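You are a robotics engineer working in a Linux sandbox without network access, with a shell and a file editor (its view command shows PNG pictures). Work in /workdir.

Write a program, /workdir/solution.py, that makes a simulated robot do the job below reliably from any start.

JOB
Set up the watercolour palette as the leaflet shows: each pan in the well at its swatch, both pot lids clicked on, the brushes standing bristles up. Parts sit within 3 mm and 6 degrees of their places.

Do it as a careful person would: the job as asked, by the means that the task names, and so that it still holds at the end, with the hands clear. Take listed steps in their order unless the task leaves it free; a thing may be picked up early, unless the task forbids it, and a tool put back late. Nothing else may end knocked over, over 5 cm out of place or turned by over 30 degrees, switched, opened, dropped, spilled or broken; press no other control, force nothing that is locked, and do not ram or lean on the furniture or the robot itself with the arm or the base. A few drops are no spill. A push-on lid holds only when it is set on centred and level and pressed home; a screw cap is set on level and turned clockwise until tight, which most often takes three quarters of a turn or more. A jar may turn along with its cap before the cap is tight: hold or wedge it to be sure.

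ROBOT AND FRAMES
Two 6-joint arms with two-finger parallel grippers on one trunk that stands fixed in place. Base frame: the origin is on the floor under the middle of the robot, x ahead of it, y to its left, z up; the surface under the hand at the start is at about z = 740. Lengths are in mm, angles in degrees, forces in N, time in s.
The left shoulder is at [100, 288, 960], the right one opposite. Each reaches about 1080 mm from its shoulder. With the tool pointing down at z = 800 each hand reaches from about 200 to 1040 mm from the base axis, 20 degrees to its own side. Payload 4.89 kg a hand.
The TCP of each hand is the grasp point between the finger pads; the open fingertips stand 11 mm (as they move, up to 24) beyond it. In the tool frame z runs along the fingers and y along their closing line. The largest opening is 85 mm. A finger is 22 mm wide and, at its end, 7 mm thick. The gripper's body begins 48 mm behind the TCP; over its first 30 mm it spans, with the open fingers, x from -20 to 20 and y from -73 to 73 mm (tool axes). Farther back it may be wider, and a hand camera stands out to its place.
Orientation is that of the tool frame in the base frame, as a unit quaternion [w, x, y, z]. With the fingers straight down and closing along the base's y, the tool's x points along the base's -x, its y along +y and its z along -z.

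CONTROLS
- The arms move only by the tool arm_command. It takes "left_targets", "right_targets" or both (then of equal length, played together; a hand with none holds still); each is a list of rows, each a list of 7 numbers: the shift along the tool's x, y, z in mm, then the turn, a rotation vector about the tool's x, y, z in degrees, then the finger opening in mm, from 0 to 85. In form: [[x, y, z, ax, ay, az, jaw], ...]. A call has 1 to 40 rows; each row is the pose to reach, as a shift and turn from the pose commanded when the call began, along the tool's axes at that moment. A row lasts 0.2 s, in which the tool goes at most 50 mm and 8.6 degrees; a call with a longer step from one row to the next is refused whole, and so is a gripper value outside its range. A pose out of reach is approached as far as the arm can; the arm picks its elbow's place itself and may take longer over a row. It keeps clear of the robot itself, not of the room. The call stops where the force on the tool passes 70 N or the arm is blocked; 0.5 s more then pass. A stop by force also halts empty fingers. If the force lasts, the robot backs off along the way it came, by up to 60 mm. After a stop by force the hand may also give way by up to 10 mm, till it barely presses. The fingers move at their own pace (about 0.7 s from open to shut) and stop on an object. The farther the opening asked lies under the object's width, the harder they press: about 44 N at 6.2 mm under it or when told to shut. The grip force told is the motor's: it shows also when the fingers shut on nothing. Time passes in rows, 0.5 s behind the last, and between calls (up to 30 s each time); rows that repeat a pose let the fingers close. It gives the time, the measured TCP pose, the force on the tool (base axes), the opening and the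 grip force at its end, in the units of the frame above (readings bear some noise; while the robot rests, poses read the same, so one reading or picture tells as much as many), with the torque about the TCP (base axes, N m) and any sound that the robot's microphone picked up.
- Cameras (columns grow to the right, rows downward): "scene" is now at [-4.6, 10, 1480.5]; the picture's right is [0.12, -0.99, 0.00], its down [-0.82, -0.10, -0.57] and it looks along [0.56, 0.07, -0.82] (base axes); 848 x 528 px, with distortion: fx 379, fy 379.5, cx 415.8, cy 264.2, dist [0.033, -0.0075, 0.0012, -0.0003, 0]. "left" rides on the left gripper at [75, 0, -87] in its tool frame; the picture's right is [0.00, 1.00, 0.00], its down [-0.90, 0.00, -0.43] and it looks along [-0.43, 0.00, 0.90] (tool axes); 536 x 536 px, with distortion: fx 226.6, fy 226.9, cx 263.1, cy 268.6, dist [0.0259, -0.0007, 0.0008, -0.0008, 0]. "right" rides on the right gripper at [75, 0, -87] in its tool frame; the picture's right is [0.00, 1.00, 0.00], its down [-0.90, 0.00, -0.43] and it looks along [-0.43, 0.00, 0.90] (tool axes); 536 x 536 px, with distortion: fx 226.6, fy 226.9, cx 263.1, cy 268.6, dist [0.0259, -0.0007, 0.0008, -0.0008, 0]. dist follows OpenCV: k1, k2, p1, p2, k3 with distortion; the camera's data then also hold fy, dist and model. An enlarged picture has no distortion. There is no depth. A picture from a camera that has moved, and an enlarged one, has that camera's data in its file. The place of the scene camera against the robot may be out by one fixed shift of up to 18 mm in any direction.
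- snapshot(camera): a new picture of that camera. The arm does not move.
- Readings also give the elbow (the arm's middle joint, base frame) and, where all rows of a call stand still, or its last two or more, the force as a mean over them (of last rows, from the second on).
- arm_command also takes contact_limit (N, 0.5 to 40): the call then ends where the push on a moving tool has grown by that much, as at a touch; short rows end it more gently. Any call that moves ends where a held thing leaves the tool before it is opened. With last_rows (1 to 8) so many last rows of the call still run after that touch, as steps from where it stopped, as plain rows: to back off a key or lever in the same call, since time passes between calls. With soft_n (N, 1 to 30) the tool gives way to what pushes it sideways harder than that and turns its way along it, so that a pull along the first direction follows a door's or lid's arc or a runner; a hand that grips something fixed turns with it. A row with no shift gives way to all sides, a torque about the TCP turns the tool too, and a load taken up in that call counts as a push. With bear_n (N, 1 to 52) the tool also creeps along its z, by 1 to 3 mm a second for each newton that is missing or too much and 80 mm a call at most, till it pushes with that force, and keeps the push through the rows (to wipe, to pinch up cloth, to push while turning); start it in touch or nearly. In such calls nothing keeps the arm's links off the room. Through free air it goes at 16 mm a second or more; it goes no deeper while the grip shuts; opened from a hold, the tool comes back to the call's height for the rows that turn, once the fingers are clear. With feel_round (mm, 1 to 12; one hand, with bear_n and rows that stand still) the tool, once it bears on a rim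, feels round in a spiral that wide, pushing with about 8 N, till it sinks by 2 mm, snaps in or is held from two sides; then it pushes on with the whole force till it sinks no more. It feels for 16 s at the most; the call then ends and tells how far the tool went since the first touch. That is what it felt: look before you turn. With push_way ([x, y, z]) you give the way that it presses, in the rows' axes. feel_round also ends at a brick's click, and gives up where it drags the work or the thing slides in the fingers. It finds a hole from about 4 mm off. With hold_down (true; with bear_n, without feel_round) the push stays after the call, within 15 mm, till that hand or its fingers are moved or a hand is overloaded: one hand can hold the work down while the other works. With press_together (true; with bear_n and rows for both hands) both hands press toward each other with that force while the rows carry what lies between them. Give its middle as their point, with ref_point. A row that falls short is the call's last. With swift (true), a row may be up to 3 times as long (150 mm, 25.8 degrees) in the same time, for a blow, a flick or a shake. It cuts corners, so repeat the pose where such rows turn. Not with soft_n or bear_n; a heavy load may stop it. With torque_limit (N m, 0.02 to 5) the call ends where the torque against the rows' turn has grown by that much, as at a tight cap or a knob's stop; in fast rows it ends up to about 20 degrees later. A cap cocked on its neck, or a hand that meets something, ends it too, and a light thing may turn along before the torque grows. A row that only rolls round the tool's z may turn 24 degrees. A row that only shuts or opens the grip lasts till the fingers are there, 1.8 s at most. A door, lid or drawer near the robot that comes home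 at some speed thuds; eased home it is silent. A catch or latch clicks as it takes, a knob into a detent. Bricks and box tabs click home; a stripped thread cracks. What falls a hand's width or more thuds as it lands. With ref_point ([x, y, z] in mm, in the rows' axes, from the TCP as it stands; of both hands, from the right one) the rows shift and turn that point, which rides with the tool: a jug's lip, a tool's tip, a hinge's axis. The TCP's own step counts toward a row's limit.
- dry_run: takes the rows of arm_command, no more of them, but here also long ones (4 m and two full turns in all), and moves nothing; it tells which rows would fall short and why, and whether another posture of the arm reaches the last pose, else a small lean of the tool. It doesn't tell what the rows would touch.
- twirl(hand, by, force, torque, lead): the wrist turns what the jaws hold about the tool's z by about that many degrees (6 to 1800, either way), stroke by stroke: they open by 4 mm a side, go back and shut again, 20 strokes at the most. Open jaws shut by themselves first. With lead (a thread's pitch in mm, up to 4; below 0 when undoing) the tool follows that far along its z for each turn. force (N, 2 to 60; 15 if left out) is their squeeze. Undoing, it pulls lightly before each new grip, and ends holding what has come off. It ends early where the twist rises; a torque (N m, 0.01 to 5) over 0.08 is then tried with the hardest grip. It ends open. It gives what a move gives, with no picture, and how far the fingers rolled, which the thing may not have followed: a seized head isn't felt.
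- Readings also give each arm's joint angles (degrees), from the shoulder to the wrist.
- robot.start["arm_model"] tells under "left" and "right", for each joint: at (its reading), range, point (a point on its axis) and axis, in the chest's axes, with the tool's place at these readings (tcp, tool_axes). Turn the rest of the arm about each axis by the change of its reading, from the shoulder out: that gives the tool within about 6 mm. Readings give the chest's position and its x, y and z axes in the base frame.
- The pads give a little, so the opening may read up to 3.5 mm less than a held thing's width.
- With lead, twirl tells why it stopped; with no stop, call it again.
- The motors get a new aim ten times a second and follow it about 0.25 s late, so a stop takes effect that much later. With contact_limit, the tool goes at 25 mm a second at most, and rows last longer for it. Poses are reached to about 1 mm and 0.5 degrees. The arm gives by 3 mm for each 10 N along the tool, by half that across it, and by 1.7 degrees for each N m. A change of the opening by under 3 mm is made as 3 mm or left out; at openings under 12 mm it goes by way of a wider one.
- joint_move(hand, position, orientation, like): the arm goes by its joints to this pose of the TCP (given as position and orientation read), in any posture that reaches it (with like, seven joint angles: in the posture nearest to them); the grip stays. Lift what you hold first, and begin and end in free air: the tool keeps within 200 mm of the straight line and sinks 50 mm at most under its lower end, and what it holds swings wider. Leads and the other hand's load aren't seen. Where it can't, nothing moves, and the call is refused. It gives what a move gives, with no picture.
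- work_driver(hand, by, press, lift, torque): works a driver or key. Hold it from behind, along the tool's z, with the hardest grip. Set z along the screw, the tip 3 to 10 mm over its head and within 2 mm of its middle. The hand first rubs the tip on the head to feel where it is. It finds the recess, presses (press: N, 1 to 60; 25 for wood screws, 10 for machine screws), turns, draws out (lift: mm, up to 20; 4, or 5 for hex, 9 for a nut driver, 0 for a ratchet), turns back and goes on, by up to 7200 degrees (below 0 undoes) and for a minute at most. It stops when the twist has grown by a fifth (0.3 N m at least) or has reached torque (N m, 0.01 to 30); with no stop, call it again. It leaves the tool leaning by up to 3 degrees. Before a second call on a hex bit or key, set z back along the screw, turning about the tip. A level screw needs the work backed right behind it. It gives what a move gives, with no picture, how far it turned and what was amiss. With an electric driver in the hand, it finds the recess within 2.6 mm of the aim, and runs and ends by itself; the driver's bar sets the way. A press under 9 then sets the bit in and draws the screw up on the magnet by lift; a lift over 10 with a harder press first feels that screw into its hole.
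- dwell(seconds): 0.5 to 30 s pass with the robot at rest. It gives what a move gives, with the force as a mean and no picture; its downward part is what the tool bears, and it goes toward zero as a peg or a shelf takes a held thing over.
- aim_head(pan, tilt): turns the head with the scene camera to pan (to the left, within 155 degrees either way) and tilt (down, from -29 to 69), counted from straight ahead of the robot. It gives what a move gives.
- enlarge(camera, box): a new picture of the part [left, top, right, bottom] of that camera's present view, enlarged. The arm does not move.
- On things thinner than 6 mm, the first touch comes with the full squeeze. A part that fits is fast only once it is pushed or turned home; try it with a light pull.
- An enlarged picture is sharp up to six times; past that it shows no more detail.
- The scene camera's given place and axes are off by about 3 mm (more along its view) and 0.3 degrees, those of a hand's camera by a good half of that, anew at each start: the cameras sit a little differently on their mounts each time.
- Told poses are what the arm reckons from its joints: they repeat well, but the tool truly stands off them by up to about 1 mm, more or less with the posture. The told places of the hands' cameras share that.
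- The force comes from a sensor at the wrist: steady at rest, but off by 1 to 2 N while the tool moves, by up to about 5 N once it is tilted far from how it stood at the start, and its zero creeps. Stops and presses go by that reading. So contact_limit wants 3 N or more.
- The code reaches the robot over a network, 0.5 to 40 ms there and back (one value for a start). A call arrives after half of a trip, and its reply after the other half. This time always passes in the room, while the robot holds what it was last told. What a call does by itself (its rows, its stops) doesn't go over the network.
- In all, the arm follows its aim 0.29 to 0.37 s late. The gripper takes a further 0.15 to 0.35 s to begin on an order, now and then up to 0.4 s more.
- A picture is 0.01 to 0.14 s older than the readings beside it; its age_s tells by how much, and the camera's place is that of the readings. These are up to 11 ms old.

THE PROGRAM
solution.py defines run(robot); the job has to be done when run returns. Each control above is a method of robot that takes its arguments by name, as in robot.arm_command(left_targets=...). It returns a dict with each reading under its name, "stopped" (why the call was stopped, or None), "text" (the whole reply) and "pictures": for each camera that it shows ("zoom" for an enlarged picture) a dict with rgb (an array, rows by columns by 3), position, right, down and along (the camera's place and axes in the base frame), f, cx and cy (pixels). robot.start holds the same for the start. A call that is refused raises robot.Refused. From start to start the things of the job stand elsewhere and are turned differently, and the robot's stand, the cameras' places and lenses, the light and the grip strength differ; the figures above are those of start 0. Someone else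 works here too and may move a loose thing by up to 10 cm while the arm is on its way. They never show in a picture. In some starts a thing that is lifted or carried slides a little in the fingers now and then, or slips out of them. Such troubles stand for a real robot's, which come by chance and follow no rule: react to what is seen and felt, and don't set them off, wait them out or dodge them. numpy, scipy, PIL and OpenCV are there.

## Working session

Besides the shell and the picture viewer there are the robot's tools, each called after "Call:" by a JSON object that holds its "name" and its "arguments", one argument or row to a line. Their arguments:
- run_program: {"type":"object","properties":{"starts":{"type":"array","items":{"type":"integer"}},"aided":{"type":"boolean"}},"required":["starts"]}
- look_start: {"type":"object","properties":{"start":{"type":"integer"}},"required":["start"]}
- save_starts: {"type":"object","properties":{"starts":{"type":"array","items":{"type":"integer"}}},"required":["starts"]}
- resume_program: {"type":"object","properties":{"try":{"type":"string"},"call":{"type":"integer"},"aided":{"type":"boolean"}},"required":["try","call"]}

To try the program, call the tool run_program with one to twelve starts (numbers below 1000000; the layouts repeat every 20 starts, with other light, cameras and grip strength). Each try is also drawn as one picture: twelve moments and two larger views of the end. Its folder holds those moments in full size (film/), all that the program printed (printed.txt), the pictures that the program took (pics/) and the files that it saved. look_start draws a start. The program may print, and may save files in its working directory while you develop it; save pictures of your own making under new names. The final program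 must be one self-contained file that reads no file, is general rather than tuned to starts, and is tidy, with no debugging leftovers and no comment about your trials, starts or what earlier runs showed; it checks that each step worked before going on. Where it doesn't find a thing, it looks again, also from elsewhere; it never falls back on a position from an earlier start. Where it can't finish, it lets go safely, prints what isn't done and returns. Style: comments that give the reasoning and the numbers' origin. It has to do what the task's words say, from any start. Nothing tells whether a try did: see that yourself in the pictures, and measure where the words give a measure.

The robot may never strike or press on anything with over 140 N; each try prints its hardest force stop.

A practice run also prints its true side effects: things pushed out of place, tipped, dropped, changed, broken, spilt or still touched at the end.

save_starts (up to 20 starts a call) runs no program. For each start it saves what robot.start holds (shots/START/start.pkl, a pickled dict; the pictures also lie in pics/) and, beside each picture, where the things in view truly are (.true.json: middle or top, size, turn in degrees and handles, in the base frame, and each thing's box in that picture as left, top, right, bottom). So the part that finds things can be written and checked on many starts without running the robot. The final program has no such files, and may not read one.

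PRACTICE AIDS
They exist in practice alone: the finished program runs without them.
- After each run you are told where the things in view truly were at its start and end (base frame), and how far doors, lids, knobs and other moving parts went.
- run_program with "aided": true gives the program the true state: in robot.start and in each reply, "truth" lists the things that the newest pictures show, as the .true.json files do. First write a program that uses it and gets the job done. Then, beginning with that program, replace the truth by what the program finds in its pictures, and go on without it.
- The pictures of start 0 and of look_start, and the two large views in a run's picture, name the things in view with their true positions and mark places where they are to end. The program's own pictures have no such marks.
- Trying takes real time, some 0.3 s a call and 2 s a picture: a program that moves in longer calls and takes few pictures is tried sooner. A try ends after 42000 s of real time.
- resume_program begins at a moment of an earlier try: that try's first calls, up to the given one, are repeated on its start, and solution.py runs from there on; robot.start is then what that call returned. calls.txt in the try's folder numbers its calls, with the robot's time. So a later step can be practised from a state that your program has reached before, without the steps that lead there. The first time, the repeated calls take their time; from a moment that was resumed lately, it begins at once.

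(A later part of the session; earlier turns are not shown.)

```bash
cd /workdir && cat src/c_find.py
```

```text
# ------------------------------------------------- finding things from afar

class Overview:
    """Enlarged pictures from one place, read as one picture."""

    def __init__(self, whole, tiles, table):
        self.whole, self.views, self.eye = whole, tiles, whole.frame.at
        points = Grid(table.low, table.high, 20.0).points(TABLE)
        self.ground = commonest(tone(whole.colours(points[whole.shows(points)])))   # the table's tone

    def best(self, point):
        return max(self.views, key=lambda view: view.inset(view.project(point)))

    def colours(self, points):
        """Each from the picture that has the point farthest from its border."""
        places = [view.project(points) for view in self.views]
        choice = np.argmax([view.inset(uv) for view, uv in zip(self.views, places)], 0)
        return np.choose(choice[..., None], [view.pixels(uv) for view, uv in zip(self.views, places)])

    def shade(self, points):
        """The tones at these points, less the table's."""
        return tone(self.colours(points)) - self.ground

    def at_height(self, point, z):
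        """The point at height z on the same line of sight."""
        return self.eye + (point - self.eye) * (z - self.eye[2]) / (point[..., 2:] - self.eye[2])


def ramp(value, none, full):
    """0 at `none`, 1 at `full`, straight between."""
    return np.clip((value - none) / (full - none), 0, 1)


def unlike(a, b):
    """Distance between tones; brightness counts less, as shadows and glare change it."""
    return np.linalg.norm((a - b) * (0.7, 1.0, 1.3), axis=-1)


def unlike_handle(shade, paint):
    """The same for a glossy handle; red differs from wood mostly in its lack of green."""
    return np.linalg.norm((shade - paint) * (0, 0.6, 1.6), axis=-1)


def same_hue(shade, other):
    off = shade - other
    return (np.linalg.norm(off[..., 1:], axis=-1) < 0.11) & (np.abs(off[..., 0]) < 0.45)


def commonest(shades):
    """The middle tone of the commonest colour."""
    common = shades[(unlike(shades[:, None], shades) < 0.06).sum(1).argmax()]
    return np.median(shades[same_hue(shades, common)], 0)


@dataclass
class Table:
    low: np.ndarray     # near right corner
    high: np.ndarray    # far left corner


def find_table(view):
    """The largest patch of the colour that is commonest within the arms' reach."""
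    grid = Grid((100, -650), (1350, 950), 4.0)
    shade = tone(view.colours(grid.points(TABLE)))
    near = shade[(np.abs(grid.xy - (650, 150)) < (350, 400)).all(-1)][::37]
    alike = same_hue(shade, commonest(near)).astype(np.uint8)
    alike = cv2.morphologyEx(alike, cv2.MORPH_OPEN, np.ones((5, 5)))
    _, labels, stats, _ = cv2.connectedComponentsWithStats(alike, connectivity=4)
    top = labels == 1 + stats[1:, cv2.CC_STAT_AREA].argmax()
    return Table(*np.percentile(grid.xy[top], [0.2, 99.8], axis=0))


def match_shape(grid, evidence, z, reach, inside, around, yaws):
    """Where the evidence is high `inside` a shape and low `around` it: pose and contrast."""
    span = np.arange(-(reach // grid.step), reach // grid.step + 1) * grid.step
    window = lifted(np.stack(np.meshgrid(span, span, indexing='ij'), -1))
    best = None, -np.inf
    for yaw in yaws:
        local = np.abs(Frame.level((0, 0, 0), yaw).into(window))[..., :2]
        plus = (local < inside).all(-1)
        minus = (local < around).all(-1) & ~plus
        kernel = plus / plus.sum() - minus / minus.sum()
        score = cv2.filter2D(evidence.astype(np.float32), -1, kernel, borderType=cv2.BORDER_REPLICATE)
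        cell = np.unravel_index(score.argmax(), score.shape)
        if score[cell] > best[1]:
            best = Frame.level(lifted(grid.place(cell), z), yaw), score[cell]
    return best


def woodness(shade):
    """Both woods are redder than the table by 0.6 to 0.9, paper only by 0.3."""
    return ramp(shade[..., 1], 0.35, 0.55) * ramp(np.abs(shade[..., 2] - 0.07), 0.3, 0.2)


def hidden(view, points, frame, size, margin=0.0):
    """Whether the points lie in or behind a box that hangs under that frame."""
    high = size * (0.5, 0.5, 0) + margin
    return view.crosses(points, frame, -high - size * UP, high)


def find_palette(overview, table, standing, before=None):
    def fit(guess, search):
        return fit_outline(overview.whole, palette_outline(standing), guess, search,
                           (9, 9, 9, 0.2, 0.2, 3), search / 8)

    if before and (still := fit(before, 8)).support > 0.8:
        return still
    grid = Grid(table.low, table.high, 4.0)
    top = TABLE + PALETTE[2]
    wood = woodness(overview.shade(grid.points(top)))
    rough, _ = match_shape(grid, wood, top, 200, PALETTE[:2] / 2, PALETTE[:2] / 2 + 16,
                           range(0, 180, 4))
    # Only the wells and swatches tell which way round it lies.
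    return best_fit(fit(rough.nudged(np.r_[0, 0, 0, 0, 0, turn]), 36) for turn in (0, 180))


def leaflet_outline(_):
    """The card's frame lies in the middle of its foot, x pointing away from the robot."""
    half, rise = LEAFLET[0] / 2, np.array([LEAFLET[1], 0, LEAFLET[2]]) / 4
    corners = np.array([(0, -half, 0), (0, half, 0)])
    return joined(line(*corners, 60), *[line(corner, corner + rise, 12) for corner in corners])


def leaflet_face(leaflet):
    """The printed face as a box that hangs under a frame."""
    _, back, height = LEAFLET
    slope = Frame(np.array([back, 0, height]) / 2, turned([0, -np.degrees(np.arctan2(height, back)), 0]))
    return leaflet.carry(slope), np.array([np.hypot(back, height), LEAFLET[0], 3.0])


def find_leaflet(overview, table, palette, before):
    grid = Grid(table.low, table.high, 4.0)
    points = grid.points(TABLE)
    card = ramp(np.linalg.norm(overview.shade(points)[..., 1:], axis=-1), 0.1, 0.2)
    card[hidden(overview.whole, points, palette, PALETTE, 5)] = 0
    # A strip along its foot is card, with bare table in front and at both ends.
    half = np.array([24, LEAFLET[0] / 2])
    strip, _ = match_shape(grid, card, TABLE, 240, half, half + 16, range(-39, 40, 3))
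    rough = Frame(strip.out([-half[0], 0, 0]), strip.axes)
    return best_fit(fit_outline(overview.whole, leaflet_outline, guess, 20, (9, 9, 0.1, 0.1, 0.1, 3), 3)
                    for guess in (before, rough) if guess)


def find_block(overview, table, screens, before):
    grid = Grid(table.low, table.high, 3.0)
    points = grid.points(TABLE + BLOCK[2])
    wood = woodness(overview.shade(points))
    for frame, size in screens:
        wood[hidden(overview.whole, lifted(overview.at_height(points, TABLE), TABLE), frame, size, 3)] = 0
    rough, _ = match_shape(grid, wood, points[0, 0, 2], 90, BLOCK[:2] / 2, BLOCK[:2] / 2 + 24,
                           range(0, 180, 5))
    return best_fit(fit_outline(overview.best(guess.at), block_outline, guess, 20, (9, 9, 0.1, 0.1, 0.1, 9), 10)
                    for guess in (before, rough) if guess)


def block_outline(eye):
    """Its top, and the foot of the sides that face the eye."""
    points, ways = top_outline(BLOCK, 3.0)
    outward = np.cross(ways, UP)
    seen = ((eye - points) * outward).sum(-1) > 0
    return joined((points, ways), (points[seen] - BLOCK * UP, ways[seen]))


def read_paints(overview, palette):
    """The tones, against the table's, of the pans' swatches and the rings round the brush holes."""
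    marks = {seat: swatch_frame(seat).out(line((-4, 0, 0), (4, 0, 0), 9)[0]) for seat in PANS}
    marks.update({seat: circle(seat.place[:2], 8.7, 0)[0] for seat in BRUSHES})
    return {seat: np.median(overview.shade(palette.out(points)), 0) for seat, points in marks.items()}


def ring_votes(rgb, radii):
    """For each radius, how much of a circle about each cell lies on edges that follow it."""
    shade = cv2.GaussianBlur(tone(rgb), (0, 0), 0.8)
    slope = np.gradient(shade, axis=0) + 1j * np.gradient(shade, axis=1)
    # Squaring doubles the angle, so that an edge counts the same from light to dark or back.
    edges = (slope ** 2).sum(-1) / ((np.abs(slope) ** 2).sum(-1) + 0.02 ** 2)
    offset = np.arange(-26, 27)[:, None] + 1j * np.arange(-26, 27)
    for radius in radii:
        ring = np.exp(-((np.abs(offset) - radius) / 0.9) ** 2)
        kernel = ring / ring.sum() * np.exp(2j * np.angle(offset))
        yield sum(cv2.filter2D(part(edges).astype(np.float32), -1, part(kernel))
                  for part in (np.real, np.imag))


class Circles:
    """How well the top of each kind of round part would fit, all over the table."""
    LEVEL = TABLE + PAN.height

    def __init__(self, overview, table):
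        self.overview, self.grid = overview, Grid(table.low - 25, table.high + 25, 1.0)
        kinds, eye = (PAN, DISH, POT, LID), overview.eye[2]
        radii = [(k.radius + k.inner) / 2 * (eye - self.LEVEL) / (eye - TABLE - k.height) for k in kinds]
        self.votes = dict(zip(kinds, ring_votes(overview.colours(self.grid.points(self.LEVEL)), radii)))

    def peaks(self):
        """Points whose lines of sight pass through the middle of a circle."""
        best = np.max(list(self.votes.values()), 0)
        cells = np.argwhere((best == maximum_filter(best, 25)) & (best > 0.45))
        return lifted(self.grid.place(cells), self.LEVEL)

    def near(self, point, kind):
        """The best circle within 3 mm of that line of sight: its place at that height, and its vote."""
        cell = np.rint(self.overview.at_height(point, self.LEVEL)[:2] - self.grid.low).astype(int)
        i, j = np.clip(cell - 3, 0, np.array(self.grid.xy.shape[:2]) - 7)
        patch = self.votes[kind][i:i + 7, j:j + 7]
        cell = np.add(np.unravel_index(patch.argmax(), patch.shape), (i, j))
        return self.overview.at_height(lifted(self.grid.place(cell), self.LEVEL), point[2]), patch.max()


@dataclass(eq=False)
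class Part:
    seat: Seat          # where it belongs
    poses: list         # where its foot may be, the likeliest first

    @property
    def kind(self):
        return self.seat.kind

    @property
    def pose(self):
        return self.poses[0]


class Scene:
    """The parts as one overview shows them.  `known` holds those that are found already."""
    # A part costs 0.1 to 0.4 (see `rate`), wells and chance edges 0.6 and more.
    LIMIT = 0.55

    def __init__(self, overview, table, palette, paints, screen):
        self.overview, self.table, self.palette = overview, table, palette
        self.paints, self.screen = paints, screen
        self.circles = Circles(overview, table)

    def looks(self, seat):
        """The tones on rings of that part's top, by their radius."""
        if seat.kind is PAN:    # its thin white rim takes on some of the paint's tone
            paint = self.paints[seat]
            return {4: paint, 8: paint, 12: paint, 15.9: 0.75 * WHITE + 0.25 * paint}
        return {DISH: {6: WHITE - 0.15 * BRIGHTER, 12: WHITE - 0.15 * BRIGHTER, 20.7: WHITE},
                POT: {6: STEEL, 12: STEEL, 17.2: STEEL + 0.3 * BRIGHTER},
                LID: {6: BLACK, 12: BLACK, 17.5: BLACK}}[seat.kind]

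    def rate(self, seat, point):
        """The place near that point that is most like the part's top, and how unlike it that is."""
        top, vote = self.circles.near(point, seat.kind)
        looks = self.looks(seat)
        rings = np.array([circle(top[:2], radius, top[2], 24)[0] for radius in looks])
        off = self.overview.shade(rings) - np.array(list(looks.values()))[:, None]
        off[..., 0] -= 0.6 * np.median(off[..., 0])     # shadow on all of it counts little
        return top, np.median(unlike(off, 0), 1).mean() + 1 - vote

    def stands(self, seat, foot):
        """Whether that brush stands there; it has the colour of the ring round its seat."""
        # The handle's foot may be hidden behind the other brush, and it may lean a little.
        across = unit(np.cross(UP, foot - self.overview.eye))
        handle = foot + np.arange(36, 84, 2)[:, None, None] * UP + np.arange(-3, 4)[:, None] * across
        log('brush cost', seat.name, foot, np.minimum(unlike_handle(self.overview.shade(handle), self.paints[seat]).min(1), 0.6).mean())  #DEV
        return np.minimum(unlike_handle(self.overview.shade(handle), self.paints[seat]).min(1), 0.6).mean() < 0.3

    def shows(self, seat):
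        """Whether the seat holds its part."""
        def cost(other):
            return self.rate(other, self.palette.out(other.place) + other.kind.height * UP)[1]

        if seat.kind is BRUSH:
            return self.stands(seat, self.palette.out(seat.place))
        # A lid and its pot show at nearly the same place, and the lid hides the pot.
        rivals = [cost(POT_OF[seat])] if seat in LIDS else []
        return cost(seat) < min([self.LIMIT] + rivals) or (seat in POTS and self.shows(LID_OF[seat]))

    def taken(self, points, known):
        """Whether these points lie in line with the leaflet or with the top of a known part."""
        taken = hidden(self.overview.whole, self.overview.at_height(points, TABLE + 6), *self.screen)
        for part in known:
            top = part.pose.out(part.kind.height * UP)
            taken |= apart(self.overview.at_height(points, top[2]), top) < part.kind.radius - 3
        return taken

    def resting_poses(self, kind, top):
        """One picture gives only the line of sight: where on it could the part rest?"""
        def foot(z):
            return self.overview.at_height(top, z + kind.height) - kind.height * UP

        def outside(point):
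            return box_distance(self.palette.into(point)[:2], -PALETTE[:2] / 2, PALETTE[:2] / 2)

        places = [self.palette.out(seat.place) for seat in SEATS
                  if seat.kind is kind or (seat.kind.radius > kind.radius and seat not in LIDS)]
        feet = [foot(place[2]) for place in places if apart(foot(place[2]), place) < 4]
        if outside(foot(TABLE)) > kind.radius - 6:
            feet.append(foot(TABLE))
        if outside(foot(self.palette.at[2])) < 0:   # on the wood, or on seated pans
            feet += [foot(self.palette.at[2]), foot(self.palette.at[2] + PAN.height - PAN.depth)]
        feet.append(foot(TABLE + PALETTE[2] / 2))   # leaning on something
        return [Frame(place) for place in feet]

    def round_parts(self, seats, known):
        """The parts for these seats that show a circle; a pan's seat is the swatch of its colour."""
        spots = self.circles.peaks()
        spots = spots[~self.taken(spots, known)]
        cost, tops = np.full((len(seats), len(spots) + len(seats)), self.LIMIT), {}
        for (i, seat), (j, spot) in product(enumerate(seats), enumerate(spots)):
            tops[i, j], cost[i, j] = self.rate(seat, self.overview.at_height(spot, TABLE + seat.kind.height))
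        log('cost', cost[linear_sum_assignment(cost)])  #DEV
        return [Part(seats[i], self.resting_poses(seats[i].kind, tops[i, j]))
                for i, j in zip(*linear_sum_assignment(cost)) if j < len(spots)]

    def upright_parts(self, seats, known, holes):
        """The parts for these seats that stand straight, brushes in one of those holes."""
        found = [Part(seat, [self.palette.carry(Frame(np.array(seat.place)))])
                 for seat in seats if self.shows(seat)]
        seats = [seat for seat in seats if all(part.seat is not seat for part in found)]
        found += self.round_parts([seat for seat in seats if seat.kind is not BRUSH], known + found)
        for seat in seats:
            if seat.kind is BRUSH:
                found += [Part(seat, [Frame(foot)]) for foot in holes if self.stands(seat, foot)][:1]
        return found

    def strange(self, points, known):
        """Whether these points show something that is no table, wood, mark or known thing."""
        view, shade = self.overview.whole, self.overview.shade(points)
        on_table = self.overview.at_height(points, TABLE)
        on_wood = self.palette.into(self.overview.at_height(points, self.palette.at[2]))
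        strange = ~same_hue(shade, 0) & (woodness(shade) < 0.5) & ~hidden(view, on_table, *self.screen, 5)
        strange &= box_distance(on_table[..., :2], self.table.low, self.table.high) < 0
        for seat in PANS:
            strange &= apart(on_wood, seat.place[:2] + SWATCH) > 10
        for seat in BRUSHES:
            strange &= apart(on_wood, seat.place) > 13
        for part in known:
            for z in np.arange(0, part.kind.height + 4, 4.0):
                axis = part.pose.out(z * UP)
                strange &= apart(self.overview.at_height(points, axis[2]), axis) > part.kind.radius + 3
        return strange

    def stray_parts(self, seat, known):
        """A part that has fallen over shows no circle; gives each thing that it may be, the largest first."""
        kind, grid = seat.kind, Grid(self.table.low - 15, self.table.high, 1.5)
        points = grid.points(TABLE + min(kind.height / 2, kind.radius))
        strange = self.strange(points, known)
        if kind is BRUSH:
            return self.fallen_brush(seat, grid, points, strange)
        strange = cv2.morphologyEx(strange.astype(np.uint8), cv2.MORPH_OPEN, np.ones((3, 3)))
        cover = cv2.GaussianBlur(strange.astype(float), (0, 0), 0.7 * kind.radius / grid.step)
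        cells = np.argwhere((cover == maximum_filter(cover, 21)) & (cover > 0.12))
        log('strays', [(points[tuple(c)][:2].round().tolist(), cover[tuple(c)].round(2)) for c in cells])  #DEV
        return [Part(seat, self.resting_poses(kind, points[tuple(cell)] + kind.height / 2 * UP))
                for cell in sorted(cells, key=lambda cell: -cover[tuple(cell)])]

    def fallen_brush(self, seat, grid, points, strange):
        """A stripe of the handle's colour; its ferrule and bristles show beyond one end."""
        paint = ramp(unlike_handle(self.overview.shade(points), self.paints[seat]), 0.45, 0.2) * strange
        half = np.array([(HANDLE[-1][1] - HANDLE[0][1]) / 2, 3.5])
        stripe, contrast = match_shape(grid, paint, points[0, 0, 2], 54, half, half + 7, range(0, 180, 3))
        log('stripe', stripe.at, stripe.yaw, contrast)  #DEV
        poses = []
        for turn, (foot, tip) in product((0, 180), BRUSH_RESTS):
            way = Frame.level(stripe.at, stripe.yaw + turn)
            ends = [self.overview.at_height(way.out((x, 0, 0)), TABLE + BRUSH.radius + z)
                    for x, z in ((-half[0] - HANDLE[0][1], foot), (half[0], tip))]
            lying = Frame(ends[0], np.tile(unit(ends[1] - ends[0]), (3, 1)).T)
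            poses.append(Frame.tipped(lying.at, lying.toward, lying.tilt))
        return [Part(seat, poses)] if contrast > 0.2 else []
```

```bash
cd /workdir && cat src/d_arm.py
```

```text
# ----------------------------------------------------------------- the arms

class Trouble(Exception):
    """A step did not work; the hand lets go safely and the table is looked at anew."""


def stance(at, yaw, lean=0.0):
    """The tool pointing down, leaning about the line along which its fingers close."""
    return Frame(np.array(at, float), turned([0, 0, yaw]) @ turned([0, lean + 180, 0]))


def raised(pose, by):
    return Frame(pose.at + by * UP, pose.axes)


def turn_between(a, b):
    """The rotation vector, in degrees and base axes, from one frame to another."""
    return Rotation.from_matrix(b.axes @ a.axes.T).as_rotvec(degrees=True)


@dataclass
class Room:
    """What the arm has to miss: balls (x, y, z, radius), the wall, the table and the palette."""
    balls: np.ndarray
    table: Table
    palette: Frame

    def above(self, points):
        """How far these points are from the table and the palette."""
        wood = box_distance(self.palette.into(points), -PALETTE * (0.5, 0.5, 1), PALETTE * (0.5, 0.5, 0))
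        return np.minimum(wood, points[..., 2] - TABLE)


class Arm:
    # Read from the arm model: the two long links, how far the wrist's middle lies behind the
    # TCP and beside the arm's plane, and the length of the wrist's short link.
    UPPER, FORE, HAND, ASIDE, WRIST = 425.0, 392.0, 242.0, 134.0, 100.0
    GIVE = 0.53     # how far the aim lies under a tool that presses, for each newton (measured)

    def __init__(self, robot, side):
        self.robot, self.side, self.sign = robot, side, 1 if side == 'left' else -1
        self.base = np.add(robot.start['chest position'], robot.start['arm_model'][side]['point'][0])
        self.read(robot.start)
        self.aim, self.jaw = self.pose, min(self.gap, 85.0)
        self.lens = self.pose.relative(View(robot.start['pictures'][side]).told)
        self.mount = None
        self.heard = ''
        # High, and near the chest, the hand hides none of the table from the head.
        self.rest = stance((370, 370 * self.sign, 1150), 0)

    def read(self, reply):
        w, x, y, z = reply[self.side + '_orientation']
        self.pose = Frame(np.array(reply[self.side + '_position'], float),
                          Rotation.from_quat([x, y, z, w]).as_matrix())
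        self.gap, self.reply = reply[self.side + '_finger_gap'], reply

    def heading(self, wrist):
        """The direction of the arm's plane, in radians, for that place of the wrist."""
        out = wrist - self.base
        aside = np.minimum(self.ASIDE / apart(wrist, self.base), 1)
        return np.arctan2(out[..., 1], out[..., 0]) + self.sign * np.arcsin(aside)

    def yaw(self, pose):
        """The tool's yaw, counted the way round that the last joint can reach it, and its twist."""
        ahead = np.degrees(self.heading(pose.at - self.HAND * pose.axes[:, 2]))
        twist = (np.degrees(np.arctan2(-pose.axes[0, 1], pose.axes[1, 1])) - ahead + 180) % 360 - 180
        return ahead + twist, twist

    def links(self, at, axes):
        """Balls that cover the arm for each pose, and how much reach is to spare."""
        along = axes[:, :, 2]
        wrist = at - self.HAND * along
        heading = self.heading(wrist)
        ahead = lifted(np.stack([np.cos(heading), np.sin(heading)], -1))
        outward = self.sign * np.cross(UP, ahead)
        knee = wrist + self.WRIST * unit(np.cross(self.sign * outward, along))
        end = knee + self.ASIDE * outward       # the forearm's end, in the arm's plane
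        span = np.linalg.norm(end - self.base, axis=-1, keepdims=True)
        way = (end - self.base) / span
        part = (span ** 2 + self.UPPER ** 2 - self.FORE ** 2) / (2 * span)
        rise = np.sqrt(np.maximum(self.UPPER ** 2 - part ** 2, 0))
        elbow = self.base + part * way + rise * np.cross(way, self.sign * outward)
        spans = [(at - 110 * along, wrist - 20 * along, 5, 48), (wrist, knee, 4, 48), (knee, knee, 1, 70),
                 (knee, end + 20 * outward, 6, 52), (end, elbow, 12, 50), (elbow, elbow, 1, 65)]
        balls = [np.c_[a + share * (b - a), np.full(len(at), radius)]
                 for a, b, count, radius in spans for share in np.linspace(0, 1, count)]
        # With the wrist within 280 mm of the first joint's axis, the arm meets the robot's body.
        spare = np.minimum(self.UPPER + self.FORE - 6 - span[:, 0], apart(wrist, self.base) - 280)
        return np.stack(balls, 1), spare

    def spare(self, poses):
        return self.links(np.array([p.at for p in poses]), np.array([p.axes for p in poses]))[1]

    def clearance(self, poses, gap, room, load=()):
        """For each pose, the least room round the arm, the hand and its load (boxes)."""
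        at, axes = np.array([p.at for p in poses]), np.array([p.axes for p in poses])
        boxes = hand_boxes(gap) + BODY_BOXES + list(load)
        corners = np.concatenate([box_corners(*box) for box in boxes]) @ axes.swapaxes(1, 2)
        corners += at[:, None]
        links, least = self.links(at, axes)
        # The wall stands just beyond the table's left edge.
        wall = room.table.high[1]
        least = np.minimum(least, wall - corners[..., 1].max(1))
        least = np.minimum(least, wall - (links[..., 1] + links[..., 3]).max(1))
        bulk = corners[:, 8 * len(hand_boxes(gap)):8 * (len(boxes) - len(load))]
        under = (links[..., 2] - links[..., 3]).min(1)
        least = np.min([least, room.above(bulk).min(1) - 8, under - TABLE - PALETTE[2]], 0)
        for i, pose in enumerate(poses):
            # What lies wholly under the fingertips can't be met.
            balls = room.balls[room.balls[:, 2] + room.balls[:, 3] > corners[i, :, 2].min() - 6]
            near = balls[np.linalg.norm(balls[:, :3] - pose.at, axis=1) < 220]
            if len(near):
                local = pose.into(near[:, :3])
                low, high = np.array(boxes).transpose(1, 0, 2)[:, :, None]
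                least[i] = min(least[i], (box_distance(local, low, high) - near[:, 3]).min())
            tall = balls[balls[:, 2] > under[i] - 40]
            if len(tall):
                between = np.linalg.norm(links[i, :, None, :3] - tall[:, :3], axis=-1)
                least[i] = min(least[i], (between - links[i, :, None, 3] - tall[:, 3]).min())
        return least

    def between(self, a, b, step, turn=8.0):
        """Poses from a to b in even steps; the wrist turns the way round that it can."""
        yaws = self.yaw(a)[0], self.yaw(b)[0]
        bare = [Frame(p.at, turned([0, 0, -yaw]) @ p.axes) for p, yaw in zip((a, b), yaws)]
        lean = turn_between(*bare)
        angle = np.hypot(yaws[1] - yaws[0], 1.2 * np.linalg.norm(lean))
        count = int(max(np.linalg.norm(b.at - a.at) / step, angle / turn)) + 1
        return [Frame(a.at + share * (b.at - a.at),
                      turned([0, 0, yaws[0] + share * (yaws[1] - yaws[0])])
                      @ turned(share * lean) @ bare[0].axes)
                for share in np.arange(1, count + 1) / count]

    def routes(self, start, goal, lowest):
        """Ways to the goal as lists of corners, the low and straight ones first."""
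        def level(pose, z):
            return raised(pose, max(z - pose.at[2], 0))
        middle = (start.at + goal.at) / 2
        halfway = self.between(start, goal, apart(start.at, goal.at) / 1.5 + 1, np.inf)[0]
        aside = unit(np.cross(UP, goal.at - start.at))
        options = sorted(product((0, 20, 45, 80, 120, 170, 240), (0, 70, -70, 140, -140)),
                         key=lambda option: option[0] + 0.3 * abs(option[1]))
        # At the end of its reach the arm can't rise as high as is wanted.
        for climb, bend in options + [(-30, 0), (-60, 0)]:
            z = lowest + climb
            first, last = level(start, z), level(goal, z)
            if bend:
                yield [first, Frame(lifted(middle + bend * aside, z), halfway.axes), last, goal]
            else:
                yield [first, last, goal]

    def travel(self, goal, room, lowest, load=(), step=45.0):
        """Go there by the first way that has room, with the TCP at least `lowest` high."""
        best, most = None, 0.0
        ends = self.clearance([self.aim, goal], self.jaw, room, load).min()
        for corners in self.routes(self.aim, goal, lowest):
            poses = [pose for a, b in zip(corners[:-2], corners[1:-1])
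                     for pose in self.between(a, b, 15.0, 10.0)]
            least = self.clearance(corners[:1] + poses, self.jaw, room, load).min()
            if least > most:
                best, most = corners, least
            if least > min(8.0, ends - 1):
                best = corners
                break
        if best is None:
            raise Trouble('no free way for the %s arm' % self.side)
        log('  route', len(best), 'z', round(best[0].at[2]), round(best[-2].at[2]), 'least', round(least, 1), 'ends', round(ends, 1))  #DEV
        poses = []
        for a, b in zip([self.aim] + best, best):
            if np.linalg.norm(b.at - a.at) > 1 or np.linalg.norm(turn_between(a, b)) > 0.5:
                # The arm lags its aim by up to two rows: waiting keeps it from cutting the corner.
                poses += poses[-1:] * 2 + self.between(a, b, step)
        self.follow(poses + [goal])

    def targets(self, poses):
        """The poses as rows; a turn that passes 180 degrees has to be told as going on."""
        rows, turn = [], np.zeros(3)
        for pose in poses:
            short = turn_between(self.aim, pose) @ self.aim.axes
            turn = min(short, short - 360 * unit(short), key=lambda way: np.linalg.norm(way - turn))
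            rows.append(np.r_[self.aim.into(pose.at), turn, self.jaw].tolist())
        return {self.side + '_targets': rows}

    def reaches(self, corners):
        """Whether the robot itself finds all these poses in reach, one after the other."""
        poses = [pose for a, b in zip([self.aim] + corners, corners)
                 for pose in self.between(a, b, 400.0, 60.0)]
        text = self.robot.dry_run(**self.targets(poses))['text']
        if 'fall short' in text: log('  DRY', self.side, [(p.at.round().tolist(), round(self.yaw(p)[0]), round(180 - p.tilt)) for p in corners[1::3]], len(poses), text)  #DEV
        return 'fall short' not in text

    def command(self, poses, **options):
        """One call of the arm; gives whether it ended at a touch."""
        self.read(self.robot.arm_command(**self.targets(poses), **options))
        stopped = self.reply['stopped']
        if self.reply.get('heard') or (stopped and 'contact_limit' not in options): log('  REPLY', self.reply['clock'], self.reply.get('heard'), stopped, self.pose.at, self.gap)  #DEV
        self.heard += str(self.reply.get('heard') or '')
        # The joints stick and slip, so the tool lands up to 0.5 mm off its aim, anew each time.
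        # Taking over just a quarter of that miss stops any drift without chasing the scatter.
        miss = np.r_[self.pose.at - poses[-1].at, turn_between(poses[-1], self.pose)]
        self.aim = self.pose if stopped else poses[-1].nudged(np.clip(miss, -2, 2) / 4)
        if stopped and 'changed by as much as was asked' not in stopped:
            raise Trouble('the %s arm was stopped: %s' % (self.side, stopped))
        return bool(stopped)

    def follow(self, poses):
        """Go through these poses in free air."""
        goal = poses[-1]
        while poses:
            # A call takes 40 rows, and their turns are told from where it begins.
            turns = np.cumsum([np.linalg.norm(turn_between(a, b))
                               for a, b in zip([self.aim] + poses, poses)])
            count = min(40, int((turns < 120).sum()))
            self.command(poses[:count])
            poses = poses[count:]
        if np.linalg.norm(self.pose.at - goal.at) > 2:
            # Rows count from the aim, which is known only roughly: feel along the rest of the way.
            log('  SHORT', self.pose.at - goal.at, self.reply[self.side + '_contact_force'])  #DEV
            self.aim = Frame(self.pose.at, self.aim.axes)
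            touched = self.command(self.between(self.aim, goal, 5.0)[:40], contact_limit=5)
            if touched or np.linalg.norm(self.pose.at - goal.at) > 3:
                raise Trouble('the %s arm fell short' % self.side)

    def go(self, goal, step=25.0):
        self.follow(self.between(self.aim, goal, step) + [goal])

    def lower(self, by):
        """Creep down by that much, or till something is touched; gives whether it was."""
        start = self.aim
        touched = self.command(self.between(start, raised(start, -by), max(2.5, by / 39)), contact_limit=4)
        if touched:     # the aim stays on its line, as far along as the tool got
            self.aim = raised(start, self.pose.at[2] - start.at[2])
        return touched

    def push(self, force, rows):
        """Press straight down with that force; gives the pose at which the push would cease."""
        start = self.aim
        self.command([start] * rows, bear_n=force, push_way=(-UP @ start.axes).tolist())
        level = raised(start, self.pose.at[2] - start.at[2])
        self.aim = raised(level, -self.GIVE * force)
        return level

    def set_jaw(self, jaw):
        self.jaw, aim = float(np.clip(jaw, 0, 85)), self.aim
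        self.command([aim] * 3)
        self.aim = aim      # a load on the fingers bends the arm, but leaves its aim

    def look(self, centre, reach):
        """An enlarged picture of what lies within `reach` of that place."""
        whole = View(self.robot.start['pictures'][self.side])
        whole.frame = self.pose.carry(self.lens)
        size = min(2 * reach * whole.scale(centre), whole.size[0])
        corner = np.clip(whole.project(centre) - size / 2, 0, whole.size - size)
        picture = self.robot.enlarge(camera=self.side, box=np.r_[corner, corner + size].astype(int).tolist())
        return View(picture['pictures']['zoom'], self.mount, self)
```

```bash
cd /workdir && sed -n 1,330p src/e_job.py
```

```text
# ------------------------------------------------------------------ the job

def balls(points, radius):
    points = np.reshape(points, (-1, 3))
    return np.c_[points, np.full(len(points), radius)]


def part_balls(part):
    kind = part.kind
    if kind is BRUSH:   # standing, it gets a margin, as it may lean in its hole
        axis = np.arange(4, kind.height, 6)[:, None] * UP
        return balls(part.pose.out(axis), kind.radius + 4 * (part.pose.tilt < 60))
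    return balls(part.pose.out([circle((0, 0), kind.radius - 3, z, 20)[0]
                                for z in np.arange(kind.height - 3, 2, -9)]), 3)


def edge_balls(frame, size):
    return balls(frame.out(top_outline(size - 8, 6.0)[0]) - 4 * UP, 4)


def gripping(kind, pose, axes):
    """The tool's pose, with these axes, for holding a part that has that pose."""
    # A part that has to be turned over stays on the bare table, so it can be held deeper.
    grip = kind.grip if pose.tilt < 60 or kind is BRUSH else max(kind.height / 2 - 5, 2)
    if axes[:, 2] @ pose.axes[:, 2] > 0.1:
        pose = flipped(kind, pose)
    slant, steep = axes[:, 0] @ pose.axes[:, 2], -axes[:, 2] @ pose.axes[:, 2]
    # A leaning pad (22 mm wide) reaches lowest with one corner, so take the part near that.
    aside = -6 * np.clip(slant / 0.26, -1, 1)
    point = pose.out((grip + 11 * abs(slant) + aside * slant) * UP)
    if 60 < pose.tilt < 120:    # the other corner has to reach past the axis, but not the table
        across = unit(axes[:, 2] + steep * pose.axes[:, 2])
        point += (min(max(17 * steep, 9), kind.radius - 1.3) - 17 * steep) * across
    return Frame(point - axes @ (aside, 0, fingertip(2 * kind.radius)), axes)


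def holds(pose, lean):
    """The tool's axes with that lean against a part's axis; coming straight down, it closes level."""
    axes = [pose.axes @ stance(UP, yaw, lean).axes for yaw in range(0, 360, 12)]
    return [each for each in axes if abs(each[2, 1]) < 0.18 and each[2, 2] < -0.45]


def quarter_leans(kind):
    """For standing a part up: near the table the tool can lean by 50, to its camera's side by 40."""
    return (-45, -52, -40) if kind is BRUSH else (-40, 50)


def leans_for(kind):
    """The tool's leans against a part's axis, best first; a brush has to pass the gripper's body."""
    return (-25, -17, -33) if kind is BRUSH else (0, -9, 9, -17, 17, -25, 25, -33, 33)


def headroom(kind, pose, tool):
    """How far the part stands above the fingertips."""
    tips = tool.out([(x, 0, fingertip(2 * kind.radius)) for x in (-11, 11)])
    return middle_of(kind, pose)[2] + half_height(kind, pose.tilt) - tips[:, 2].min()


def bringing(tool, held, goal):
    """The tool's pose, turned as little as can be, that gives the held part the goal's foot and axis."""
    turn = Rotation.align_vectors(goal.axes[:, 2], tool.axes @ held.axes[:, 2])[0].as_matrix()
    axes = turn @ tool.axes
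    return Frame(goal.at - axes @ held.at, axes)


def load_of(kind, held):
    """Boxes in the tool's frame round the held part."""
    heights = np.linspace(0, kind.height, int(kind.height / 20) + 2)
    rings = held.out([circle((0, 0), kind.radius, z)[0] for z in heights])
    return [(np.minimum(a.min(0), b.min(0)), np.maximum(a.max(0), b.max(0))) for a, b in zip(rings, rings[1:])]


@dataclass
class Move:
    """How an arm is to move a part; with no goal it only looks at it."""
    arm: Arm
    part: Part
    take: Frame             # the tool's pose when it grips
    leave: Frame = None     # and when it lets go
    goal: Frame = None      # the part's pose then
    held: Frame = None      # the part's pose in the tool's frame


class Job:
    # The open fingers stand this far off each side of a part when taking it, and when letting go.
    TAKE, LEAVE = 5.0, 3.0
    # At this height the empty fingers pass over the brushes, wherever those stand.
    CRUISE = TABLE + BRUSH.height + 55
    TRIES = 6       # failures after which a part is given up

    def __init__(self, robot):
        self.robot = robot
        self.arms = [Arm(robot, side) for side in ('left', 'right')]
        self.head = None                    # corrects the scene camera's told place
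        self.table = self.palette = self.leaflet = self.block = self.paints = None
        self.parts = []                     # those not yet in place, as last seen
        self.done = {}                      # seat: its part's pose in the palette's frame
        self.shown = set()                  # done seats at which the last survey saw the part
        self.checked = set()                # and those that a hand has seen since the last pick
        self.failures = dict.fromkeys(SEATS + [None], 0)
        self.tried = {seat: [] for seat in SEATS}   # the tool's axes in each try
        self.carried = None

    # ---- looking over the table

    def overview(self, camera, mount, arm=None):
        """Pictures of the table: one of all of it, and four enlarged ones that overlap."""
        def picture(box):
            zoom = self.robot.enlarge(camera=camera, box=np.array(box, int).tolist())
            return View(zoom['pictures']['zoom'], mount, arm)

        whole = View(self.robot.snapshot(camera=camera)['pictures'][camera], mount)
        self.table = self.table or find_table(whole)
        uv = whole.project(box_corners(lifted(self.table.low - 20, TABLE), lifted(self.table.high + 20, TABLE + 40)))
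        first, last = np.clip([uv.min(0), uv.max(0)], 0, whole.size)
        size = 0.55 * (last - first)
        corners = product(*zip(first, last - size))
        return Overview(picture(np.r_[first, last]), [picture(np.r_[c, c + size]) for c in corners], self.table)

    def viewpoints(self):
        """Overviews from the head and, for as long as more are asked for, from high over the table."""
        yield self.overview('scene', self.head)
        middle = (self.table.low + self.table.high) / 2
        for arm, yaw in product(self.arms, (80, -80)):
            place = arm.base + unit(lifted(middle - arm.base[:2])) * min(apart(middle, arm.base), 520)
            arm.go(stance(lifted(place, arm.rest.at[2] - 50), yaw, 15), 45)
            overview = self.overview(arm.side, arm.mount, arm)
            arm.go(arm.rest, 45)
            yield overview

    def placed(self):
        return [Part(seat, [self.palette.carry(pose)]) for seat, pose in self.done.items()]

    def standing(self):
        return [(pose.at, seat.kind.radius, pose.at[2] + seat.kind.height) for seat, pose in self.done.items()]

    def find_furniture(self, overview):
        """Find the palette, the leaflet and the brushes' block; gives whether that worked."""
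        palette = find_palette(overview, self.table, self.standing(), self.palette)
        if palette.support < 0.6:
            return False
        self.palette = Frame.level(lifted(palette.pose.at, TABLE + PALETTE[2]), palette.pose.yaw)
        # The swatches are read while nothing hides them, by the camera that is to find the pans.
        self.paints = self.paints or read_paints(overview, self.palette)
        self.leaflet = find_leaflet(overview, self.table, self.palette, self.leaflet).pose
        block = find_block(overview, self.table, [(self.palette, PALETTE), leaflet_face(self.leaflet)], self.block)
        self.block = block.pose if block.support > 0.25 else None
        log('survey palette', palette.pose.at, round(palette.pose.yaw, 2), round(palette.support, 2), 'leaflet', self.leaflet.at, 'block', block.pose.at, round(block.support, 2))  #DEV
        return True

    def survey(self):
        """With the arms at rest, find the things on the table; gives the seat to see to next."""
        seat, scene = None, None
        for overview in self.viewpoints():
            first = scene is None
            if first and not self.find_furniture(overview):
                continue
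            scene = Scene(overview, self.table, self.palette, self.paints, leaflet_face(self.leaflet))
            if first:
                # A brush may lean in its hole, which shows only from close by.
                self.shown = {done for done in self.done if done not in BRUSHES and scene.shows(done)}
                self.parts = []
                seat = self.next_seat()
            missing = [other for other in SEATS if other not in self.done and not self.part_for(other)]
            holes = list(self.block.out(BLOCK_FEET)) if self.block else []
            holes += [self.palette.out(other.place) for other in BRUSHES]
            self.parts += scene.upright_parts(missing, self.placed() + self.parts, holes)
            if seat in missing and not self.part_for(seat):
                self.parts += filter(None, [scene.stray_part(seat, self.placed() + self.parts)])
            if seat not in missing or self.part_for(seat):
                break
        if scene is None:
            raise Trouble('the palette was not found')
        return seat

    def part_for(self, seat):
        return next((part for part in self.parts if part.seat is seat), None)

    def room(self, arm, without=None, palette=True):
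        """All that this arm has to miss, but for one seat's part."""
        found = [part_balls(part) for part in self.parts + self.placed() if part.seat is not without]
        found += [edge_balls(self.palette, PALETTE)] if palette else []
        found += [edge_balls(self.block, BLOCK)] if self.block else []
        face, size = leaflet_face(self.leaflet)
        found.append(balls(face.out(Grid(-size / 2, size / 2 + 1, 20).points(0)), 18))
        # The next desk isn't looked at, so it counts as full, up to 200 mm high.
        fence = Grid((self.table.low[0], TABLE), (self.table.high[0], TABLE + 200), 40).xy
        found.append(balls(np.insert(fence, 1, self.table.low[1] - 70, axis=-1), 35))
        for other in self.arms:
            if other is not arm:
                found.append(other.links(other.pose.at[None], other.pose.axes[None])[0][0])
                found.append(balls(other.pose.out([(0, -40, -20), (0, 40, -20), (60, 0, -100)]), 55))
        return Room(np.concatenate(found), self.table, self.palette)

    def palette_in(self, view, search=6.0, held=()):
        """The palette's pose as this picture from a hand shows it."""
        fit = fit_outline(view, palette_outline(self.standing() + list(held)), self.palette,
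                          search, (9, 9, 3, 0.5, 0.5, 2), search / 10)
        log('  palette', fit.pose.at, np.round([fit.pose.yaw, fit.pose.tilt, fit.support, fit.count], 2))  #DEV
        if fit.support < 0.55 or fit.count < 60:
            raise Trouble('the palette is not where it was')
        return fit.pose

    def calibrate(self, arm):
        """Find how the hand's camera truly sits: seen from three sides, the palette must agree."""
        toward = unit(lifted(arm.base - self.palette.at))
        place = self.palette.at + toward * max(40, apart(arm.base, self.palette.at) - 720)
        sightings = []
        for yaw in (-60, 0, 60):
            arm.travel(stance(lifted(place, self.CRUISE), yaw), self.room(arm), self.CRUISE)
            view = arm.look(self.palette.at, 200)
            sightings.append((view.told, view.frame.relative(self.palette_in(view, 25))))

        def frames(x):
            return Frame(np.zeros(3)).nudged(x[:6]), self.palette.nudged(np.r_[x[6:8], 0, 0, 0, x[8]])

        def misfit(x):
            # Each is scaled by what may be expected: of a fit, and of the camera's told place.
            mount, palette = frames(x)
            seen = [told.carry(mount).carry(pose) for told, pose in sightings]
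            return np.r_[np.ravel([np.r_[(pose.at - palette.at) / 0.3, turn_between(pose, palette) / 0.08]
                                   for pose in seen]), x[:3] / 2, x[3:6] / 0.3]

        solved = least_squares(misfit, np.zeros(9))
        log('calibrated', arm.side, solved.x, round(np.abs(solved.fun).max(), 2))  #DEV
        if np.abs(solved.fun).max() > 5:
            raise Trouble('the views of the palette disagree')
        arm.mount, self.palette = frames(solved.x)

    def align_head(self):
        """Shift the scene camera so that it sees the palette where a hand measures it."""
        if not any(map(self.find_furniture, self.viewpoints())):
            raise Trouble('the palette was not found')
        self.calibrate(self.arms[0])
        self.rest(self.arms[0])
        # The palette's size tells how far off it is, and so most of the error along the view.
        overview = self.overview('scene', None)
        seen = find_palette(overview, self.table, [])
        shift = self.palette.at - seen.pose.at
        log('head shift', shift)  #DEV
        if seen.support < 0.6 or np.linalg.norm(shift) > 30:    # told: 18 mm, and some more on its mount
            raise Trouble('the head and the hand disagree about the palette')
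        self.head, self.table, self.paints = Frame(shift @ overview.whole.told.axes), None, None

    def rest(self, arm):
        if np.linalg.norm(arm.aim.at - arm.rest.at) > 5:
            arm.travel(arm.rest, self.room(arm), self.CRUISE)

    # ---- choosing how to move a part

    def prices(self, arm, poses, gap, room):
        """What each of these poses of the tool costs: the less room it leaves, the more."""
        free = np.minimum(arm.clearance(poses, gap, room),
                          arm.spare([raised(pose, self.CRUISE - pose.at[2]) for pose in poses]))
        twist = np.abs([arm.yaw(pose)[1] for pose in poses])
        tips = np.array([pose.out(box_corners((-11, -gap / 2 - 7, 0), (11, gap / 2 + 7, fingertip(gap))))
                         for pose in poses])
        above = room.above(tips).min(1) > -1
        # The last joint turns by 180 degrees either way; some of that is kept in hand.
        return np.where((free > 0) & above & (twist < 155), 4 * np.exp(-free.clip(0) / 4) + 0.002 * twist, np.inf)

    def plan(self, part, leans, goals=None):
        """The move to one of the goals that leaves most room; the first leans are the best."""
        kind, pose, best, cheapest = part.kind, part.pose, None, np.inf
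        for arm, (rank, lean) in product(self.arms, enumerate(leans)):
            takes = [gripping(kind, pose, axes) for axes in holds(pose, lean)]
            ends = [(goal, axes) for goal in goals or () for axes in holds(goal, lean)]
            cost = 0.2 * rank + 0.001 * np.mean([apart(arm.base, p.at) for p in [pose, *(goals or ())[:1]]])
            if goals is None:
                takes = [raised(take, headroom(kind, pose, take)) for take in takes]
            if cost > cheapest or not takes or not (ends or goals is None):
                continue
            room = self.room(arm, part.seat, not self.on_palette(pose))
            price = self.prices(arm, takes, 2 * (kind.radius + self.TAKE), room)
            # After a failure, another side may go better.
            price += [sum(take.axes[:, 1] @ axes[:, 1] > 0.87 for axes in self.tried[part.seat])
                      for take in takes]
            move, cost = Move(arm, part, takes[price.argmin()]), cost + price.min()
            if goals and cost < cheapest:
                held = move.take.relative(pose)
                leaves = [Frame(goal.at - axes @ held.at, axes) for goal, axes in ends]
                room = self.room(arm, part.seat, not self.on_palette(goals[0]))
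                price = self.prices(arm, leaves, 2 * (kind.radius + self.LEAVE), room)
                price += [0.002 * (abs(arm.yaw(leave)[0] - arm.yaw(move.take)[0]) + apart(goal.at, goals[0].at) / 2)
                          for leave, (goal, _) in zip(leaves, ends)]
                move.leave, move.goal, cost = leaves[price.argmin()], ends[price.argmin()][0], cost + price.min()
            if cost < cheapest and arm.reaches([raised(end, by) for end in (move.take, move.leave)
                                                if end for by in (90, 0, 90)]):
                best, cheapest = move, cost
                info = lean  #DEV
        if best: log('plan', best.arm.side, 'lean', info, 'yaw', np.round([best.arm.yaw(p)[0] for p in (best.take, best.leave) if p]), 'cost', round(cheapest, 2), 'from', pose.at, round(pose.tilt), round(pose.toward), 'to', best.goal and best.goal.at)  #DEV
        return best

    def on_palette(self, pose):
        return (np.abs(self.palette.into(pose.at))[:2] < PALETTE[:2] / 2).all()

    def clear_spots(self, part):
        """Places on the table with room round them, the roomiest and nearest first."""
        grid = Grid(self.table.low, self.table.high, 15.0).points(TABLE).reshape(-1, 3)
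        things = self.room(self.arms[0], part.seat).balls
        # What lies on its side may roll, so the table's edge gets a wider berth.
        room = np.min([apart(grid[:, None], things[things[:, 2] < self.CRUISE]).min(1),
                       box_distance(self.palette.into(grid)[:, :2], -PALETTE[:2] / 2, PALETTE[:2] / 2),
                       -box_distance(grid[:, :2], self.table.low, self.table.high) - 20], 0)
        good = (room > half_height(part.kind, 45) + 20) & (self.leaflet.into(grid)[:, 0] < 40)
        spots = []
        for spot in grid[good][np.argsort(0.1 * apart(grid, part.pose.at)[good] - room[good].clip(0, 80))]:
            if all(apart(spot, other) > 55 for other in spots):
                spots.append(spot)
        return spots[:20]

    def layings(self, part, spots):
        """Poses on its side at these spots, from which a hand could then stand the part up."""
        kind = part.kind
        goals = [about(kind, Frame.tipped(spot + kind.radius * UP, toward, 90))
                 for spot, toward in product(spots, range(0, 360, 30))]
        price = np.min([self.prices(arm, [gripping(kind, goal, holds(goal, lean)[0]) for goal in goals],
                                    2 * (kind.radius + self.TAKE), self.room(arm, part.seat))
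                        for arm, lean in product(self.arms, quarter_leans(kind)[:2])], 0) if goals else []
        return [goal for goal, each in zip(goals, price) if each < 2]

    def choose(self, part):
        """Straight to its seat if that can be done, or else by quarter turns on the bare table."""
        kind, pose, move = part.kind, part.pose, None
        seated = [Frame(self.palette.out(part.seat.place))]
        if pose.tilt < 60:
            return self.plan(part, leans_for(kind), seated)
        spots = self.clear_spots(part)
```

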